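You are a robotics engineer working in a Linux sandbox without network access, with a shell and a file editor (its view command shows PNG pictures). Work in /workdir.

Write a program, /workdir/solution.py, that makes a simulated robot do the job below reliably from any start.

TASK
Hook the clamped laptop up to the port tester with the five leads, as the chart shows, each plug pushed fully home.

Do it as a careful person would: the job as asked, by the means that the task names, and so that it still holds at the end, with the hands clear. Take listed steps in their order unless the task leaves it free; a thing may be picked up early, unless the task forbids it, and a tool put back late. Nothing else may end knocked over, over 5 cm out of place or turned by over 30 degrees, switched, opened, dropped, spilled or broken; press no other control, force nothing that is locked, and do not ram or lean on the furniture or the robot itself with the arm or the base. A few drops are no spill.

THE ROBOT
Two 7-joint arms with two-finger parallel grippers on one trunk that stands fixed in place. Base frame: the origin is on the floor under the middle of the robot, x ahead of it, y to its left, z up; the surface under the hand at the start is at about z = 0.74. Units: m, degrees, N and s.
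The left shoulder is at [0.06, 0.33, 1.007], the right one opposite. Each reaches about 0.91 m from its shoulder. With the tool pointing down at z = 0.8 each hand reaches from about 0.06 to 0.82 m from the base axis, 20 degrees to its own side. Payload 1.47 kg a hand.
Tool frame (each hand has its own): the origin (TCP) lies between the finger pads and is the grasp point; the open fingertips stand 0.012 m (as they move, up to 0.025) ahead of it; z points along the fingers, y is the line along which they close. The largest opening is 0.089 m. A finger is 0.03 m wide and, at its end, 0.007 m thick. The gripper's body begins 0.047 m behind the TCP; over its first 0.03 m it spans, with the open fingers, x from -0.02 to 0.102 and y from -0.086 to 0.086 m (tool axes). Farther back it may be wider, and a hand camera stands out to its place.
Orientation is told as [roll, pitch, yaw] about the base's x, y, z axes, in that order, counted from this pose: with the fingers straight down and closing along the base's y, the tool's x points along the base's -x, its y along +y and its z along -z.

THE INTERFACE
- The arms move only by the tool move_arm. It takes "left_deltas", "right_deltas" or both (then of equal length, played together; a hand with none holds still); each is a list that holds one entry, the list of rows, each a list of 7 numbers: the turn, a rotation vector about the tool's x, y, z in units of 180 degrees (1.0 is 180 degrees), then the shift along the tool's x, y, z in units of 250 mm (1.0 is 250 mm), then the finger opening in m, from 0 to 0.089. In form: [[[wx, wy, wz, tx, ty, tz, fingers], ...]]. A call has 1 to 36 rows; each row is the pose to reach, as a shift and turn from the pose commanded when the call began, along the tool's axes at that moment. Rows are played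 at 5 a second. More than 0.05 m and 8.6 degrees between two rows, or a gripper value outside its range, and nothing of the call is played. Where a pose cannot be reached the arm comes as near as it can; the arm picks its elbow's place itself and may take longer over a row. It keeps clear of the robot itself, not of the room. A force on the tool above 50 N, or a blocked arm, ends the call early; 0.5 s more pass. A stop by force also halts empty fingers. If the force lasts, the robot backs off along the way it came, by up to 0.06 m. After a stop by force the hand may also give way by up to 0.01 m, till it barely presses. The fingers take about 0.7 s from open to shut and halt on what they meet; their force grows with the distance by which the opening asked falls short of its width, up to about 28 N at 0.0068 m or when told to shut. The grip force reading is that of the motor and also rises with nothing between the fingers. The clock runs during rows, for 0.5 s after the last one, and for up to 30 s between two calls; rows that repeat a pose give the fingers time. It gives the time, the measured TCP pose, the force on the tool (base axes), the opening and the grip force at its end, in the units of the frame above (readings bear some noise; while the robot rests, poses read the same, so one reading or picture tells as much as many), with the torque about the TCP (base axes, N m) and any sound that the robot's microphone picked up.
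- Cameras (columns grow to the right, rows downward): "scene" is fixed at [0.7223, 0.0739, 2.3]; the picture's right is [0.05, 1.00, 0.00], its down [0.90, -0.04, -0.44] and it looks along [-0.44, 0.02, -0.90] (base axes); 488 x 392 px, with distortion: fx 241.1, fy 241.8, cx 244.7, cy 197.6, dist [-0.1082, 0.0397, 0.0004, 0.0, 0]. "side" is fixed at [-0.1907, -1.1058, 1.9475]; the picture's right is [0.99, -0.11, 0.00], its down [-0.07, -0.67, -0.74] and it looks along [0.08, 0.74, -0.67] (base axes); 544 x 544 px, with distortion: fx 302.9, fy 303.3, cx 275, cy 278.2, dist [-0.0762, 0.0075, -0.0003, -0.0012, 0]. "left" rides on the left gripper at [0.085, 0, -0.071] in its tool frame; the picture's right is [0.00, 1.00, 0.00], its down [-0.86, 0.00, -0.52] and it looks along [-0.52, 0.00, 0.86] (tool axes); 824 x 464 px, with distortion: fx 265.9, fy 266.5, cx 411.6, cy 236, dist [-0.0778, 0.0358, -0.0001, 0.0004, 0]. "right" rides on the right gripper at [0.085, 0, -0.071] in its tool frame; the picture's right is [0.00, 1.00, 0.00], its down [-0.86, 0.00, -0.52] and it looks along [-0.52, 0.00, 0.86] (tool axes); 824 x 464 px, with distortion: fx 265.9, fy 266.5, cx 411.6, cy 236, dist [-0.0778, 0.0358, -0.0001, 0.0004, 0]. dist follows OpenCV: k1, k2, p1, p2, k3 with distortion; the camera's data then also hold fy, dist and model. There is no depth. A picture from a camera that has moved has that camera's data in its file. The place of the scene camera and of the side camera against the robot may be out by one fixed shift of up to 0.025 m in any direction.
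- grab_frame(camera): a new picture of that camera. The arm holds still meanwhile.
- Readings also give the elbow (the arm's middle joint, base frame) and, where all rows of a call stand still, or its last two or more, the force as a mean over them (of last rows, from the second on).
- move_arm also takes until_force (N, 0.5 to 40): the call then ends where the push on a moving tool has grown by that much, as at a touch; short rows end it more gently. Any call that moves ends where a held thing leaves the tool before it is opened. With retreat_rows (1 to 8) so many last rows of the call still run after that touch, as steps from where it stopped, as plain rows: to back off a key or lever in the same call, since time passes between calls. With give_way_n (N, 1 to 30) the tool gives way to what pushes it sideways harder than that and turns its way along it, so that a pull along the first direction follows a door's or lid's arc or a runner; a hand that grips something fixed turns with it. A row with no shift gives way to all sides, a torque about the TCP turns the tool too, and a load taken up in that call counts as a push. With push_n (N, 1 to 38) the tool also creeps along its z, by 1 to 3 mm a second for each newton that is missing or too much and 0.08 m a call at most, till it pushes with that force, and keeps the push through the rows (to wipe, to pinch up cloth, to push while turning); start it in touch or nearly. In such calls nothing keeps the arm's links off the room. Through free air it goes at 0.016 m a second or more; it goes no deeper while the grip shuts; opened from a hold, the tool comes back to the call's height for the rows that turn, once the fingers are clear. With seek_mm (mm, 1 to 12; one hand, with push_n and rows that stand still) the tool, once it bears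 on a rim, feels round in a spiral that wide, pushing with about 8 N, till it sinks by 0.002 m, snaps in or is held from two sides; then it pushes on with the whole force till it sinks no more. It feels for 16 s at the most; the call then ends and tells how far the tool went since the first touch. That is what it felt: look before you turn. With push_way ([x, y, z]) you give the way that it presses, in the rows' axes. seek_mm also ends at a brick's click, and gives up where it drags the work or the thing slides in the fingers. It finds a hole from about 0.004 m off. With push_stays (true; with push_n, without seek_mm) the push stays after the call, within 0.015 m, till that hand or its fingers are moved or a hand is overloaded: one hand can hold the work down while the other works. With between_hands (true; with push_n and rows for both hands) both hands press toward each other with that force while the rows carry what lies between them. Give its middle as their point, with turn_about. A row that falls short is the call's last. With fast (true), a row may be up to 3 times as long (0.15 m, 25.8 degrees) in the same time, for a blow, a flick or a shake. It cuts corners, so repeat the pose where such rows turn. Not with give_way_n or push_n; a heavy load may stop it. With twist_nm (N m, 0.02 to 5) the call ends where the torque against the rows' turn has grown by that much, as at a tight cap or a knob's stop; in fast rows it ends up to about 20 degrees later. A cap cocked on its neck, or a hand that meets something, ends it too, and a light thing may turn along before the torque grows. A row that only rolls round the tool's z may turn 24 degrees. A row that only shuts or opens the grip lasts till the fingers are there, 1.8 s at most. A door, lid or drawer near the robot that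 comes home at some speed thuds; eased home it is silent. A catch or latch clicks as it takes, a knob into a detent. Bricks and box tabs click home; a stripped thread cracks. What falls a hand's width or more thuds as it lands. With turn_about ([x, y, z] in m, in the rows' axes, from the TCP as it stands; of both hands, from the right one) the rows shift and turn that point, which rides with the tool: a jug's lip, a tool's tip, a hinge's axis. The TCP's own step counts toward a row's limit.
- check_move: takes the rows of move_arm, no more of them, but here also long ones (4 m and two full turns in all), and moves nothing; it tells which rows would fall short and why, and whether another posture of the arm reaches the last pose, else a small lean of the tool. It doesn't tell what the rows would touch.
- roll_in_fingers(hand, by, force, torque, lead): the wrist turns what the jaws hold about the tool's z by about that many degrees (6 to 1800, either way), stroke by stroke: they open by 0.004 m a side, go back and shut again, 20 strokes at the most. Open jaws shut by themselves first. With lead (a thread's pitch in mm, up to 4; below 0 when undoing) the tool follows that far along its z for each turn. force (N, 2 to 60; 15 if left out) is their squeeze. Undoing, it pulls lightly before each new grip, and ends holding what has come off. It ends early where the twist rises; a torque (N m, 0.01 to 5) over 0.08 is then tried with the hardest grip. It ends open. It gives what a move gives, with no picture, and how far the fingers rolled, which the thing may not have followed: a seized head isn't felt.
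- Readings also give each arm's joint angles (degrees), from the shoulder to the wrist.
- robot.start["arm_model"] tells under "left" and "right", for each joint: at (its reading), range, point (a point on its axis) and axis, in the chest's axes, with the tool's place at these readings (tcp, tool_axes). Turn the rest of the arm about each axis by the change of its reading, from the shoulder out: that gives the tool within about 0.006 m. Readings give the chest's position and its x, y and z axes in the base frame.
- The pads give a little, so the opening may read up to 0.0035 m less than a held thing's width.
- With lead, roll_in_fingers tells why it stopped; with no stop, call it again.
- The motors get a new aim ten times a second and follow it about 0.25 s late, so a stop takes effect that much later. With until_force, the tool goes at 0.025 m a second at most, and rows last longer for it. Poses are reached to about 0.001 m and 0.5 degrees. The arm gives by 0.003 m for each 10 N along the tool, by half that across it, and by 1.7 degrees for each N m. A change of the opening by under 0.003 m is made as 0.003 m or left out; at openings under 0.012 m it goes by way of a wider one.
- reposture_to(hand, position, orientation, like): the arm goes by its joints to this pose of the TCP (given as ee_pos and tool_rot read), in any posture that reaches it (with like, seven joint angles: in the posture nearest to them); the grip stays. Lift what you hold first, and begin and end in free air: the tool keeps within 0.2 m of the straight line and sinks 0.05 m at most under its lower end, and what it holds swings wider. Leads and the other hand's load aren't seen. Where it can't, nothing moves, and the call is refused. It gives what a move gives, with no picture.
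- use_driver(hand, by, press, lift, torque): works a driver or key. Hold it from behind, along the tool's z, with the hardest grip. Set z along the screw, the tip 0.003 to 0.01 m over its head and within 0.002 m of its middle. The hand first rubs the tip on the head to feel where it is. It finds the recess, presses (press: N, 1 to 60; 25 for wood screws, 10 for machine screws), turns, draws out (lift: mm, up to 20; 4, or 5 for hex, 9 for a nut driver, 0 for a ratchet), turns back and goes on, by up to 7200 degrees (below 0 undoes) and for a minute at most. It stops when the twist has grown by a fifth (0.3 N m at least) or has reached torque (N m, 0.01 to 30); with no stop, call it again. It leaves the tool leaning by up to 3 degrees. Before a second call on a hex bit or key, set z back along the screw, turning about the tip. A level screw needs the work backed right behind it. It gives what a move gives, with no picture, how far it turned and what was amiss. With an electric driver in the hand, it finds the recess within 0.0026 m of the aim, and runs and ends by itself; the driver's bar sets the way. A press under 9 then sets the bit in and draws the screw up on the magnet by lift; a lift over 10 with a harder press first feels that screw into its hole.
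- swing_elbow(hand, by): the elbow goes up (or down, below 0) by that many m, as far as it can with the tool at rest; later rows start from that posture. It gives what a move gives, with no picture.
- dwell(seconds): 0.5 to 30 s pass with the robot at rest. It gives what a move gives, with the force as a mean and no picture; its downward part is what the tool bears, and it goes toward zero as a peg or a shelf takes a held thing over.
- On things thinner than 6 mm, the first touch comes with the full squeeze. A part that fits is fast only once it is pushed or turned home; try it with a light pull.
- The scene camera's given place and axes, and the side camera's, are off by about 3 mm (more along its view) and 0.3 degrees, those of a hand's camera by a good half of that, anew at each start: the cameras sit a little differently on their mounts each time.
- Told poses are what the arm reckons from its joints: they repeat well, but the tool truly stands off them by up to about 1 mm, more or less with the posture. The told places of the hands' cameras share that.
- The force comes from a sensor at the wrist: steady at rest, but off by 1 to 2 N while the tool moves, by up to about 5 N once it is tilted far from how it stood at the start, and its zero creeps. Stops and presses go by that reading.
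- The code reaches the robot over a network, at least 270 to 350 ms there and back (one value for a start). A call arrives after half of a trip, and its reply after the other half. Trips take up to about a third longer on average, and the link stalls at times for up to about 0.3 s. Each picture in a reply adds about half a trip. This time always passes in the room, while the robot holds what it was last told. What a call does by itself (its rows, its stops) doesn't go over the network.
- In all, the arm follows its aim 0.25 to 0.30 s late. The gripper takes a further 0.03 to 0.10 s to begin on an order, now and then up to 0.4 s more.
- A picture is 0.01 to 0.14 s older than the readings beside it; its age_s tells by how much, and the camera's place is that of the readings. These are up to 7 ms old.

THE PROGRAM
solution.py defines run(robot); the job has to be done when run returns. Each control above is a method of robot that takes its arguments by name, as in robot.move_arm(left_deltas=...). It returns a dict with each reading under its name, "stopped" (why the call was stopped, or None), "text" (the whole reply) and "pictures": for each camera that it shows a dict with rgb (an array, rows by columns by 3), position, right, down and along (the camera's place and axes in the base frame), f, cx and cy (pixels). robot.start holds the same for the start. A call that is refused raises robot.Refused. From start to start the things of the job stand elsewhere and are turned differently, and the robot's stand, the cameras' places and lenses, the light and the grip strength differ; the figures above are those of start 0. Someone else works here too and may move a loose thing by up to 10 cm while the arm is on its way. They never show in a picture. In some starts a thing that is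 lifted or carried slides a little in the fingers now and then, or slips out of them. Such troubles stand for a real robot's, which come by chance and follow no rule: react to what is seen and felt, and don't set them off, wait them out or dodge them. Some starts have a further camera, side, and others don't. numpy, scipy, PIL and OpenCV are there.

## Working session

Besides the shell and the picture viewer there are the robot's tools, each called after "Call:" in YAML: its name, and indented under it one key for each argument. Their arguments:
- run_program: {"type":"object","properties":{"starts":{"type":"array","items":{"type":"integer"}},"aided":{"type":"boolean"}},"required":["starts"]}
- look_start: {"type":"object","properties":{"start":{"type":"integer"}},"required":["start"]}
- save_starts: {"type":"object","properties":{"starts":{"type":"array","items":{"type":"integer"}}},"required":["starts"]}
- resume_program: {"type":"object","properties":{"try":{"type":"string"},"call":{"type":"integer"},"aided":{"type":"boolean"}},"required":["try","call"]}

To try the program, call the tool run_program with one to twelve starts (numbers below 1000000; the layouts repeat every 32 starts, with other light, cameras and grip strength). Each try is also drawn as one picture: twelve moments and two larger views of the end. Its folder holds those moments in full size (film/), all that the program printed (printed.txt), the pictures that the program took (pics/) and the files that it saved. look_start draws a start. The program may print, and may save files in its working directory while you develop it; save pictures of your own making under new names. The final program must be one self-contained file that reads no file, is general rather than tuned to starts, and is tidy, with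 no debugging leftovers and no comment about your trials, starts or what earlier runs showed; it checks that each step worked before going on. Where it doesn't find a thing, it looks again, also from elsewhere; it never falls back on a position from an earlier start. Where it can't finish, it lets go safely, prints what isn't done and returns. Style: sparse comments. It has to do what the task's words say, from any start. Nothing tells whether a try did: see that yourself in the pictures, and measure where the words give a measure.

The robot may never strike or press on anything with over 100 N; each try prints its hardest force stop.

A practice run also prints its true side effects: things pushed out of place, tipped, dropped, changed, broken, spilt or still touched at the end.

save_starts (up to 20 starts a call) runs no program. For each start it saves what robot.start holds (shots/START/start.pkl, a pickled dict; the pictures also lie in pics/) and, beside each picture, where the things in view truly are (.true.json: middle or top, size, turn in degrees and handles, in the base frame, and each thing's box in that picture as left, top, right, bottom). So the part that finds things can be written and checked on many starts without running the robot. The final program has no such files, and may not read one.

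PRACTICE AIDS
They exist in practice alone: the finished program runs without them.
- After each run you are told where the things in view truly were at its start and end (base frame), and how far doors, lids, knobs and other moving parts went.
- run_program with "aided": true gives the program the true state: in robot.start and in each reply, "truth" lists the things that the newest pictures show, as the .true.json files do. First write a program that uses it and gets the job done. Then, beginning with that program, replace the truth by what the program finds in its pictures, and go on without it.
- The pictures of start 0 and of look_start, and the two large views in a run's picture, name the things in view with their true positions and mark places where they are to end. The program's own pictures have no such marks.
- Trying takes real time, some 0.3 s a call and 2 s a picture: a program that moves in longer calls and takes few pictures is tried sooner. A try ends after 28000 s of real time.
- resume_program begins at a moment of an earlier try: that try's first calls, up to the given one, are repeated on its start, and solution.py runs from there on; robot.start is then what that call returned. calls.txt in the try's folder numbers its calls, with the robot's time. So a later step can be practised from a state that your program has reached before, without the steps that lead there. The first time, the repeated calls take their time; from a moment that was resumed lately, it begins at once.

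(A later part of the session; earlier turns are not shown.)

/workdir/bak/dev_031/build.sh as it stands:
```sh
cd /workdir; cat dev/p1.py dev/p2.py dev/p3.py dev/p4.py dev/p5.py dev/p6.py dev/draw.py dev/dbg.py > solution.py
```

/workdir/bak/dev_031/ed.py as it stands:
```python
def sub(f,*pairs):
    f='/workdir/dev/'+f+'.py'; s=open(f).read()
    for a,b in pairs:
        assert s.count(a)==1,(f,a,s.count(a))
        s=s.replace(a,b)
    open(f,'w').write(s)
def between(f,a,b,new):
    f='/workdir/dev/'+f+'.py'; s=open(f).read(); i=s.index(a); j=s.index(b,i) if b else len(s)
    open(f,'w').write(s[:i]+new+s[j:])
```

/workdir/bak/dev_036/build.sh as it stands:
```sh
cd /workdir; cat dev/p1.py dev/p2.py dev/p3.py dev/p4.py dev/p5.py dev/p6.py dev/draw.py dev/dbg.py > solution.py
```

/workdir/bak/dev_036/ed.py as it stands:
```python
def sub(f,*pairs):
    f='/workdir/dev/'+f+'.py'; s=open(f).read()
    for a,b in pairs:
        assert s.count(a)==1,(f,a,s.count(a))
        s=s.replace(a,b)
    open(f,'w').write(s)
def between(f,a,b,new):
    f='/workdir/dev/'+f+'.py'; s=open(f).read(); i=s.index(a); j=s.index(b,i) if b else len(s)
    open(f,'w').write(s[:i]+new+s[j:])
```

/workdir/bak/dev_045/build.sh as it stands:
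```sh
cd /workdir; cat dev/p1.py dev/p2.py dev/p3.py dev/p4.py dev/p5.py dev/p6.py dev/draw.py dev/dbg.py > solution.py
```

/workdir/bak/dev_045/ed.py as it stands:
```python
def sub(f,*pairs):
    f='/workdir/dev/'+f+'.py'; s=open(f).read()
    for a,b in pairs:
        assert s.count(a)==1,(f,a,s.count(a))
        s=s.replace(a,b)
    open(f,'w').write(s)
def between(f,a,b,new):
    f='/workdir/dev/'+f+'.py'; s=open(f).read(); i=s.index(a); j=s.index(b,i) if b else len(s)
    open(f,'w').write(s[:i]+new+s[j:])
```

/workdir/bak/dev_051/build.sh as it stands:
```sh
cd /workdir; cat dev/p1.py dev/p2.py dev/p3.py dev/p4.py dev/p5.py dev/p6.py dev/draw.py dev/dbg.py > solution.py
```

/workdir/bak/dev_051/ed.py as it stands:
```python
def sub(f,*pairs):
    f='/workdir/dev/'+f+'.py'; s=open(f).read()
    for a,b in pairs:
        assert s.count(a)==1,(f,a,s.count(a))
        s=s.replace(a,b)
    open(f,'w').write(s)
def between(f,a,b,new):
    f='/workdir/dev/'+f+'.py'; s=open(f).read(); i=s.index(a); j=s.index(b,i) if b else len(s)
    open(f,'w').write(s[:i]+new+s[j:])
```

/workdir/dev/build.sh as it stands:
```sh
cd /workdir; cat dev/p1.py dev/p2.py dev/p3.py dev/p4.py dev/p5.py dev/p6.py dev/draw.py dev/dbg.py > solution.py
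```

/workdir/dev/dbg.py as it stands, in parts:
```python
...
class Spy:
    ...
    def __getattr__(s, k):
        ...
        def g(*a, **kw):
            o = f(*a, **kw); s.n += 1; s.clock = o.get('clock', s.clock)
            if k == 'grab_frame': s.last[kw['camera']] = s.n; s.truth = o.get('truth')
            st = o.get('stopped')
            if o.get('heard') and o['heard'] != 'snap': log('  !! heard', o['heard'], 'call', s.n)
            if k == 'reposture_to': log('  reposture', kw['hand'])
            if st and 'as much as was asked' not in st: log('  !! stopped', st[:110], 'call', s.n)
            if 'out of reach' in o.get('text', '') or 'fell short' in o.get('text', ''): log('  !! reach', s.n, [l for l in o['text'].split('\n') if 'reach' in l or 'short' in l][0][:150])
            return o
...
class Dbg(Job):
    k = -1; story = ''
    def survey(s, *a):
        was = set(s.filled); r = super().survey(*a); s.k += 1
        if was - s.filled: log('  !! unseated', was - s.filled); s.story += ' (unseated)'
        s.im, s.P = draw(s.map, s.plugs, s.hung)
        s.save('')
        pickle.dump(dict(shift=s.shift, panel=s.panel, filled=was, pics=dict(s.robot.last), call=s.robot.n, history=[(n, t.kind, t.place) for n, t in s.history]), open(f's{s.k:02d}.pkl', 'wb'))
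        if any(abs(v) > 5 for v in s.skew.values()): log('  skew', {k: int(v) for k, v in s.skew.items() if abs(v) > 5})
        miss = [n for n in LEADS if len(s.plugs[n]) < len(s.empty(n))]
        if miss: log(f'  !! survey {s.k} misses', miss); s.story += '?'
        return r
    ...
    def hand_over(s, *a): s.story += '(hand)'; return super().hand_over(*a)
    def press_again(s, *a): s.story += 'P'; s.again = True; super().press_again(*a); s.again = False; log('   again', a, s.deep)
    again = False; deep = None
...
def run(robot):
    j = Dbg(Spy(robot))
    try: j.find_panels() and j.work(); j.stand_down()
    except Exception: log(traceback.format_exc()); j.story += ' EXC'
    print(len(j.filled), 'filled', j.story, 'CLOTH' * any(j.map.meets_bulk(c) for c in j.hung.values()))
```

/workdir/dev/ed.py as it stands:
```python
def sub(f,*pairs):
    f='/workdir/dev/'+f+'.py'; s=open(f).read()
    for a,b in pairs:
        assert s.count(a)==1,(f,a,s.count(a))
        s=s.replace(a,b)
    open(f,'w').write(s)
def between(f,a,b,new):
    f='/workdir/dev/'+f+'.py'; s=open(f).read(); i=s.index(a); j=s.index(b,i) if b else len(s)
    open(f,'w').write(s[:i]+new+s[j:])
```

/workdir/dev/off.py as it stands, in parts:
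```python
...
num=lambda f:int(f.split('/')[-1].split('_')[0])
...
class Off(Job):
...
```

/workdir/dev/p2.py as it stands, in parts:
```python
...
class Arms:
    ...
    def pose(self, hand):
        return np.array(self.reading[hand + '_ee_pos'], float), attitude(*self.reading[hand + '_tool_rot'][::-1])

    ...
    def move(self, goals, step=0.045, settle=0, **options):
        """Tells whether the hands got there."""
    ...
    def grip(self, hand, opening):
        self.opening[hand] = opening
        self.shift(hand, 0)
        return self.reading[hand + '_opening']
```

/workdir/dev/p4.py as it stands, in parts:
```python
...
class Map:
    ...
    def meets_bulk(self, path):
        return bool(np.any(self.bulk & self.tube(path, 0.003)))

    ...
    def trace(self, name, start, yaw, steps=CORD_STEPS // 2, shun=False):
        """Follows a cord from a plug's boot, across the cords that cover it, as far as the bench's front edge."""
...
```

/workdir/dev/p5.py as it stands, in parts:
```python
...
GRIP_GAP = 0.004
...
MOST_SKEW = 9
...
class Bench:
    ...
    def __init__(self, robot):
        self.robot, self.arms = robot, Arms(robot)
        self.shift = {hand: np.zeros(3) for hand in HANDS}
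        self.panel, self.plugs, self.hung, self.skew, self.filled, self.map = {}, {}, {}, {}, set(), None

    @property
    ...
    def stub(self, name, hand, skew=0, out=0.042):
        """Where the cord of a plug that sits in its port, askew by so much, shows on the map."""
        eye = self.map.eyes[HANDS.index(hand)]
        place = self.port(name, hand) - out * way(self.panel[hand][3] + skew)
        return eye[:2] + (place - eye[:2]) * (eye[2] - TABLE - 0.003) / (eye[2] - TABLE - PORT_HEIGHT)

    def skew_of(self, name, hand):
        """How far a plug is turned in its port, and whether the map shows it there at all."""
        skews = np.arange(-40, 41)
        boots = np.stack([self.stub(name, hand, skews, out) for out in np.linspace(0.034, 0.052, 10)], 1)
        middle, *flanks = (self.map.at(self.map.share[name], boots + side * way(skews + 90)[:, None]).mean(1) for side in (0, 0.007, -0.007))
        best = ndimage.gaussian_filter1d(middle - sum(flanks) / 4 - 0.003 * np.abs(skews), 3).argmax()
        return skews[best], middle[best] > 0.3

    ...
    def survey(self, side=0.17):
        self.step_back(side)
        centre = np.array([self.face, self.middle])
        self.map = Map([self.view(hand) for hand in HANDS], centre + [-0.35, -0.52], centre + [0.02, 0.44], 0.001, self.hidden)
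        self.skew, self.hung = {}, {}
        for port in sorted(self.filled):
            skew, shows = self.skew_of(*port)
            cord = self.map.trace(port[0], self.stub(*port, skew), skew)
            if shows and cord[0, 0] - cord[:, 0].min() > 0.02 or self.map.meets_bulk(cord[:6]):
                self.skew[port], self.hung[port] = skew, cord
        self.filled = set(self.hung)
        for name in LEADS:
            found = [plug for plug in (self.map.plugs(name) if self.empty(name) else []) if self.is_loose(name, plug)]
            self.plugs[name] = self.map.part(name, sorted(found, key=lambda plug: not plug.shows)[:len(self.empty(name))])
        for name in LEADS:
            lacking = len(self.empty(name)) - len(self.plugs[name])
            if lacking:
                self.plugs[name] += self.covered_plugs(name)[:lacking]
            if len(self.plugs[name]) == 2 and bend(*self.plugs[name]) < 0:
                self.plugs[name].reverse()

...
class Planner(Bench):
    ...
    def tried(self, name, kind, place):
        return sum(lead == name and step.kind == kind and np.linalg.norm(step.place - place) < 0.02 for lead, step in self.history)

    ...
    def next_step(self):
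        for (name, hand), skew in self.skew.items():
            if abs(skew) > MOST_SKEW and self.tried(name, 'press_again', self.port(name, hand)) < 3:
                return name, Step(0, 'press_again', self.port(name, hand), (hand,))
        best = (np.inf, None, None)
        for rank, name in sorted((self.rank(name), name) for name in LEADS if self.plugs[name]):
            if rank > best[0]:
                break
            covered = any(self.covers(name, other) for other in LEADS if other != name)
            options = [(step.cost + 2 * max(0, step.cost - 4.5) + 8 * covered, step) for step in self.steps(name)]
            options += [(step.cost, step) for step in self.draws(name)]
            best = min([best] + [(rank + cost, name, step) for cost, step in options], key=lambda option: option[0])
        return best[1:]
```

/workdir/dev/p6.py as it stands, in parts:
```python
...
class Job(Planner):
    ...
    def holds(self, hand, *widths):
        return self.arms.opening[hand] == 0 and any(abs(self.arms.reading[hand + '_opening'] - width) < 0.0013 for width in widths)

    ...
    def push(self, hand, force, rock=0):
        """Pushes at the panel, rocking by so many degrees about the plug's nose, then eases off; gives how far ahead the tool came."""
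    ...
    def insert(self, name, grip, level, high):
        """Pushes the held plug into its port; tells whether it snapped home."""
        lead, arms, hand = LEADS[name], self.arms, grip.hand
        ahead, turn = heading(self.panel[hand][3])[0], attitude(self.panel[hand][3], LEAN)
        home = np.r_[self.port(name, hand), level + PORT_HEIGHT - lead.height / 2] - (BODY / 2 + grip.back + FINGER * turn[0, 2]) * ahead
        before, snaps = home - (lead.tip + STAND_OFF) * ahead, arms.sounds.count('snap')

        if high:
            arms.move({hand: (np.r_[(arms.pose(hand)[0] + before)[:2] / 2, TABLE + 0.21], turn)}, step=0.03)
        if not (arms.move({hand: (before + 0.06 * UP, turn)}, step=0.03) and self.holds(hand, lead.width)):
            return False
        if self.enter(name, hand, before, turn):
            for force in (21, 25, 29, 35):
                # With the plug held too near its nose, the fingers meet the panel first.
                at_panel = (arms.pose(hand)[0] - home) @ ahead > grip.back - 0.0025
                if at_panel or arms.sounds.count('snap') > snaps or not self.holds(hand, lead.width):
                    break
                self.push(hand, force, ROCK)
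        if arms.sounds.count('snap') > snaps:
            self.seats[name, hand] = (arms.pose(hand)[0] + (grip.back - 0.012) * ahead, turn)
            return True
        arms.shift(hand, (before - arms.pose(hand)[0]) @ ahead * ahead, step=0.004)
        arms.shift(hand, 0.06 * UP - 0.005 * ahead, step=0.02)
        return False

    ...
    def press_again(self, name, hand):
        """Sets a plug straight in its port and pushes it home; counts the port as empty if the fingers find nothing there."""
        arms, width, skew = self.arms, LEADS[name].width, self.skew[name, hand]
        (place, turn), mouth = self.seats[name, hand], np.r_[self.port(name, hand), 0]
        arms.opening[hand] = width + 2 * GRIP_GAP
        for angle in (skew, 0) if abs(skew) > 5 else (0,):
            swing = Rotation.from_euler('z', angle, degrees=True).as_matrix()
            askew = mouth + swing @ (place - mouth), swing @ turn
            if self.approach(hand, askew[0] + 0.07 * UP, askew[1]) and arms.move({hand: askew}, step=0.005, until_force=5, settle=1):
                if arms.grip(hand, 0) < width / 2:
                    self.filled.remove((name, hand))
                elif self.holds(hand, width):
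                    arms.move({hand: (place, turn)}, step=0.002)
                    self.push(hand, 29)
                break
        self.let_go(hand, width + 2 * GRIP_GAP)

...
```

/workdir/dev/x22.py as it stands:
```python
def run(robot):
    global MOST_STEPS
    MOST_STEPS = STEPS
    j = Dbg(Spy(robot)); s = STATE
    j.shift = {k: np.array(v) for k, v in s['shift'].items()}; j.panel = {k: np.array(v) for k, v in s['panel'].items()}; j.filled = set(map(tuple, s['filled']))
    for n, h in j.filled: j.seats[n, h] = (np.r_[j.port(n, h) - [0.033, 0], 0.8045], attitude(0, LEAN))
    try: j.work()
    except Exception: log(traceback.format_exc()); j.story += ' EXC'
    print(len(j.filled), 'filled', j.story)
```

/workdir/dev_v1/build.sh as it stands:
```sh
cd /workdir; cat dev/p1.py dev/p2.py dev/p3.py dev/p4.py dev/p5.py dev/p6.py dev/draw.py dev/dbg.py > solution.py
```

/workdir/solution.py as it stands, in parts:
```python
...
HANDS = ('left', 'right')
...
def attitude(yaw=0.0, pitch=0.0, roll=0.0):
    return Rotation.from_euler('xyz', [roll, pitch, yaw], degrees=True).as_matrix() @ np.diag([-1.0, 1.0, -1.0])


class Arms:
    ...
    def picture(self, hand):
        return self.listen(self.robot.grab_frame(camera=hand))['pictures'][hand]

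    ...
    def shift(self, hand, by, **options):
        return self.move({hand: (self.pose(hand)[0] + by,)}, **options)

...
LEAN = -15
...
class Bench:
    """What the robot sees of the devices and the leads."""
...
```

```bash
cd /workdir; cat > /tmp/e.py <<'EOF'
import sys; sys.path.insert(0,'dev')
from ed import *
sub('p5',
("""        self.panel, self.plugs, self.hung, self.skew, self.filled, self.map = {}, {}, {}, {}, set(), None
""","""        self.panel, self.plugs, self.hung, self.skew, self.map = {}, {}, {}, {}, None
        self.filled, self.unseen = set(), set()
"""),
("""        self.skew, self.hung = {}, {}
        for port in sorted(self.filled):
            skew, shows = self.skew_of(*port)
            cord = self.map.trace(port[0], self.stub(*port, skew), skew)
            if shows and cord[0, 0] - cord[:, 0].min() > 0.02 or self.map.meets_bulk(cord[:6]):
                self.skew[port], self.hung[port] = skew, cord
        self.filled = set(self.hung)
""","""        self.skew, self.hung, self.unseen = {}, {}, set()
        for port in sorted(self.filled):
            skew, shows = self.skew_of(*port)
            cord = self.map.trace(port[0], self.stub(*port, skew), skew)
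            self.skew[port], self.hung[port] = skew * shows, cord
            if not (shows and cord[0, 0] - cord[:, 0].min() > 0.02 or self.map.meets_bulk(cord[:6])):
                self.unseen.add(port)
"""),
("""            if abs(skew) > MOST_SKEW and self.tried(name, 'press_again', self.port(name, hand)) < 3:
""","""            doubtful = abs(skew) > MOST_SKEW or (name, hand) in self.unseen
            if doubtful and self.tried(name, 'press_again', self.port(name, hand)) < 3:
"""))
sub('p6',
("""            self.seats[name, hand] = (arms.pose(hand)[0] + (grip.back - 0.012) * ahead, turn)
""","""            seat = arms.pose(hand)[0]
            self.seats[name, hand] = (seat + ((home - seat) @ ahead + grip.back - 0.011) * ahead, turn)
"""),
("""        arms.opening[hand] = width + 2 * GRIP_GAP
        for angle in""","""        arms.opening[hand], there = width + 2 * GRIP_GAP, (name, hand) not in self.unseen
        for angle in"""),
("""                if arms.grip(hand, 0) < width / 2:
                    self.filled.remove((name, hand))
                elif self.holds(hand, width):
                    arms.move({hand: (place, turn)}, step=0.002)
                    self.push(hand, 29)
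                break
""","""                there = arms.grip(hand, 0) > width / 2
                if self.holds(hand, width):
                    arms.move({hand: (place, turn)}, step=0.002)
                    self.push(hand, 29)
                break
        if not there:
            self.filled.remove((name, hand))
"""))
sub('dbg',
("""        if was - s.filled: log('  !! unseated', was - s.filled); s.story += ' (unseated)'
""","""        if s.unseen: log('  !! unseen', s.unseen); s.story += ' (unseen)'
"""),
("log('  !! heard', o['heard'], 'call', s.n)","log('  !! heard', o['heard'], 'call', s.n); Dbg.noises.append(o['heard'])"),
("k = -1; story = ''","k = -1; story = ''; noises = []"),
("s.again = False; log('   again', a, s.deep)","s.again = False; log('   again', a, s.deep); s.story += '(empty)' * (a not in s.filled)"),
("'filled', j.story, 'CLOTH'","'filled', j.story, j.noises, 'CLOTH'"))
EOF
python /tmp/e.py; grep -h "again" runs/051_start1[6-9]/log.txt | cut -c1-100 | head -20; grep -h "snap" runs/051_start*/log.txt | wc -l
cat > /tmp/a.py <<'EOF'
import re,glob,numpy as np
tip=dict(power=10,network=13,video=9,data=9,sound=14); o=[]
for f in glob.glob('/workdir/runs/051_*/log.txt'):
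    for l in open(f):
        m=re.search(r'(?:plug_in|LIFT) (\w+)',l)
        if m: n=m[1]
        m=re.search(r'from \[ *(\S+).*by \[ *(\S+).*snap',l)
        if m: o.append(float(m[1])+float(m[2])-tip[n])
print(np.percentile(o,[0,5,25,50,75,95,100]))
EOF
python /tmp/a.py
```

```text
   again ('data', 'left') (array([ 0.9, -0.1, -0.3]), [-2.4, -0.2, -0.1])
   again ('power', 'left') (array([ 1. , -0.1, -1. ]), [-3.4, 2.6, 1.4])
   again ('network', 'left') (array([ 0.4, -0.1, -0.1]), [-2.9, 0.8, 0.1])
   again ('video', 'left') (array([ 0.2, -0.6, -0.2]), [-2.8, 3.2, 2.1])
   again ('sound', 'left') (array([ 1.5, -0.7, -1.3]), [-3.8, 1.4, 0.0])
   again ('network', 'right') (array([ 0.4, -0.3,  0. ]), [-3.6, -0.8, 3.2])
   again ('video', 'right') (array([ 0.4, -0.5, -0.2]), [-0.6, -0.5, 0.9])
   again ('sound', 'right') (array([ 0.9,  0.5, -0.1]), [-0.4, 0.2, -1.3])
   again ('data', 'right') (array([ 0.9, -0.2, -0.7]), [-0.9, -0.9, 0.8])
   again ('power', 'right') (array([ 1.1, -0.1, -0.8]), [-2.3, -0.3, 2.0])
   again ('video', 'left') (array([ 0.4,  0.1, -1. ]), [-1.0, 0.7, 1.1])
   again ('sound', 'left') (array([ 1.8, -0.9, -1.5]), [-2.6, 1.6, 1.8])
   again ('network', 'left') (array([ 0.7,  0.3, -0.7]), [0.9, -2.4, -0.1])
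   again ('power', 'left') (array([ 0.5,  0.7, -0.7]), [0.0, -0.7, -0.2])
   again ('data', 'left') (array([ 0.9,  0.2, -0.8]), [-1.8, -0.4, -0.3])
   again ('data', 'right') (array([ 1.6,  0. , -2. ]), [-2.0, 0.4, 0.6])
   again ('video', 'right') (array([ 0.6,  0. , -0.7]), [0.3, 1.1, 0.7])
   again ('sound', 'right') (array([ 1.5,  0. , -1.1]), [-1.7, 0.1, 0.9])
   again ('network', 'right') (array([ 0.9, -0.2, -0.9]), [1.2, 3.1, -0.5])
   again ('power', 'right') (array([ 2.1,  0.1, -0.7]), [-3.2, -0.1, 1.5])
80
[-3.2   -2.305 -1.325 -0.7   -0.175  0.905  2.5  ]
```

```bash
cd /workdir; sed -i 's/grip.back - 0.011) \* ahead/grip.back - 0.012) * ahead/' dev/p6.py; cat > /tmp/a.py <<'EOF'
exec(open('/workdir/dev/off.py').read())
run='059_start972617'; j=Off(run)
pics=sorted((f for f in glob.glob(f'/workdir/runs/{run}/pics/*.png') if num(f)),key=num)
calls=[int(l.split()[0]) for l in open(f'/workdir/runs/{run}/calls.txt') if 'grab_frame' in l]
print(len(pics),len(calls),calls[pics.index(j.pairs[8]['left'])]-1,file=sys.stderr)
print('STATE=',dict(shift={k:v.tolist() for k,v in j.shift.items()},panel={k:v.tolist() for k,v in j.panel.items()},filled=[(n,h) for n in ('sound','network') for h in HANDS]))
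EOF
sh dev/build.sh; python /tmp/a.py >> solution.py; cat dev/x22.py >> solution.py; echo "
STEPS=40" >> solution.py; sed -i "s/print(len(j.filled), 'filled', j.story)/print(len(j.filled), 'filled', j.story, j.noises)/" solution.py; tail -15 solution.py | cut -c1-150
```

```text
    except Exception: log(traceback.format_exc()); j.story += ' EXC'
    print(len(j.filled), 'filled', j.story, j.noises, 'CLOTH' * any(j.map.meets_bulk(c) for c in j.hung.values()))
STATE= {'shift': {'left': [-0.00039999999999999996, -0.0007, 0.0014999999999999998], 'right': [-0.0003, 0.0019, 0.0007]}, 'panel': {'left': [0.6348770

def run(robot):
    global MOST_STEPS
    MOST_STEPS = STEPS
    j = Dbg(Spy(robot)); s = STATE
    j.shift = {k: np.array(v) for k, v in s['shift'].items()}; j.panel = {k: np.array(v) for k, v in s['panel'].items()}; j.filled = set(map(tuple, s[
    for n, h in j.filled: j.seats[n, h] = (np.r_[j.port(n, h) - [0.033, 0], 0.8045], attitude(0, LEAN))
    try: j.work()
    except Exception: log(traceback.format_exc()); j.story += ' EXC'
    print(len(j.filled), 'filled', j.story, j.noises)

STEPS=4096 96 134
```

```bash
cd /workdir; cat >> solution.py <<'EOF'

_sv = Bench.survey
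def _survey(s, *a):
    _sv(s, *a)
    if s.k in (0, 2) and ('sound', 'left') in s.filled: s.unseen.add(('sound', 'left')); s.hung['sound', 'left'] = s.hung['sound', 'left'][:5]
    if s.k == 4: s.filled.add(('power', 'right')); s.seats['power', 'right'] = (np.r_[s.port('power', 'right') - [0.033, 0], 0.8045], attitude(0, LEAN)); _sv(s, *a)
Bench.survey = _survey
EOF
python -c "import solution"; rm -f log.txt
```

```text
(no output)
```

Call:
resume_program:
  try: "runs/059_start972617"
  call: 134

```text
start 972617: the program ran to its end; ended at 1021 s after 313 calls; force stops 0; side effects: none; picture: runs/060_start972617/film.png
truly, at the start (base frame, m): power lead middle [0.473, 0.009, 0.744]; power plug middle [0.563, 0.112, 0.746], turned -52.0 degrees; power plug middle [0.598, 0.067, 0.746], turned -54.0 degrees; network lead middle [0.433, -0.314, 0.743]; network plug middle [0.552, -0.241, 0.747], turned -70.0 degrees; network plug middle [0.571, -0.295, 0.747], turned -70.0 degrees; video lead middle [0.405, 0.015, 0.745]; video plug middle [0.532, 0.059, 0.746], turned -81.0 degrees; video plug middle [0.544, 0.004, 0.746], turned -89.0 degrees; data lead middle [0.341, 0.22, 0.743]; data plug middle [0.47, 0.268, 0.745], turned -82.0 degrees; data plug middle [0.478, 0.211, 0.745], turned -82.0 degrees; sound lead middle [0.435, -0.039, 0.744]; sound plug middle [0.573, -0.041, 0.746], turned -106.0 degrees; sound plug middle [0.563, -0.098, 0.745], turned -101.0 degrees; swab tube middle [0.625, -0.387, 0.784], turned -90.0 degrees
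truly, at the end (base frame, m): power lead middle [0.519, 0.075, 0.76]; power plug middle [0.62, 0.243, 0.781], turned -89.0 degrees; power plug middle [0.62, -0.084, 0.781], turned -90.0 degrees; network lead middle [0.52, 0.044, 0.758]; network plug middle [0.622, 0.209, 0.782], turned -89.0 degrees; network plug middle [0.623, -0.117, 0.782], turned -90.0 degrees; video lead middle [0.517, 0.012, 0.765]; video plug middle [0.62, 0.177, 0.782], turned -90.0 degrees; video plug middle [0.62, -0.149, 0.781], turned -90.0 degrees; data lead middle [0.531, -0.036, 0.762]; data plug middle [0.62, 0.143, 0.782], turned -90.0 degrees; data plug middle [0.62, -0.216, 0.781], turned -90.0 degrees; sound lead middle [0.531, -0.069, 0.759]; sound plug middle [0.623, 0.111, 0.782], turned -90.0 degrees; sound plug middle [0.623, -0.249, 0.782], turned -90.0 degrees; swab tube middle [0.625, -0.387, 0.784], turned -90.0 degrees
10 filled  Id (unseen) SsP (unseen) SsP (unseen) SsP (unseen) Id(2) (unseen) SpP(empty) dp Lp8~ Ip dv dv dv dv Iv IvPPPPPPPPPP []
```

```bash
cd /workdir; grep -v "push\|fit_plug\|reposture" runs/060_start972617/log.txt | cut -c1-130
```

```text
0 t=320 call 3 plug_in data c0.2 (0.17 0.26 34) left 
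  !! unseen {('sound', 'left')}
1 t=364 call 21 straighten sound left 0
   again ('sound', 'left') (array([ 0.8, -0.9, -0.7]), [-4.4, 0.5, 0.5])
  !! unseen {('sound', 'left')}
2 t=389 call 32 straighten sound left 0
   again ('sound', 'left') (array([ 0.7, -0.9, -1.1]), [-4.8, 1.1, 1.8])
  !! unseen {('sound', 'left')}
3 t=413 call 43 straighten sound left 0
   again ('sound', 'left') (array([ 0.7, -0.4, -1.6]), [-3.5, 0.3, 2.0])
  !! unseen {('sound', 'left')}
4 t=436 call 54 plug_in data c0.3 (0.28 -0.09 -77) right 
  !! unseen {('power', 'right')}
5 t=494 call 81 straighten power right 0
   !! opening 0.0
   again ('power', 'right') (array([ 0.7, -0.4, -1.6]), [-3.5, 0.3, 2.0])
6 t=511 call 89 drag power c2.8 right (0.18 -0.05 32)>(0.33 -0.24 32)
7 t=542 call 101 LIFT power c7.9 right 0.015 (0.18 -0.13 32) via (0.21 -0.08 0) tail (0.26 0.06 0)
8 t=615 call 126 plug_in power c0.3 (0.23 0.04 79) left 
9 t=659 call 145 drag video c3.1 right (0.26 -0.12 -75)>(0.27 -0.34 -55)
10 t=691 call 157 drag video c1.5 left (0.19 -0.12 64)>(0.21 0.03 64)
11 t=718 call 168 drag video c1.4 right (0.24 -0.04 61)>(0.38 -0.18 61)
12 t=749 call 180 drag video c1.2 right (0.28 -0.07 47)>(0.30 -0.09 52)
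13 t=769 call 191 plug_in video c0.3 (0.19 -0.35 -32) right 
14 t=810 call 209 plug_in video c0.3 (0.27 -0.04 87) left 
   again ('video', 'left') (array([ 0.3, -0.1, -0.8]), [-3.8, 1.3, 0.5])
   again ('data', 'left') (array([ 0.1,  0.1, -1. ]), [-5.0, 0.4, 0.9])
   again ('network', 'left') (array([ 1.5, -0.7, -0.2]), [-2.9, -0.8, -0.3])
   again ('power', 'left') (array([ 0.9,  0.3, -1.5]), [-2.1, 2.3, 0.6])
   again ('sound', 'left') (array([ 1.1, -0.7, -1.4]), [-4.9, -1.2, 0.9])
   again ('video', 'right') (array([ 0.3,  0.2, -1.1]), [-2.2, -0.6, 0.8])
   again ('data', 'right') (array([ 1.3, -0.1, -1.9]), [-2.6, -0.7, -0.8])
   again ('network', 'right') (array([ 1. ,  0.6, -0.7]), [-6.5, 1.6, 0.7])
   again ('power', 'right') (array([ 1.9,  0.4, -0.6]), [-3.6, 0.0, 0.7])
   again ('sound', 'right') (array([ 0.7,  0.6, -1. ]), [-2.4, 2.8, -0.6])
```

```bash
cd /workdir; sh dev/build.sh; python -c "import solution"; rm -f log.txt; mkdir -p bak/dev_061; cp dev/p?.py bak/dev_061/; python -c "print([320+x for x in (9,4,13,16,20,30,23,18,1,10,25,12)])"
```

```text
[329, 324, 333, 336, 340, 350, 343, 338, 321, 330, 345, 332]
```

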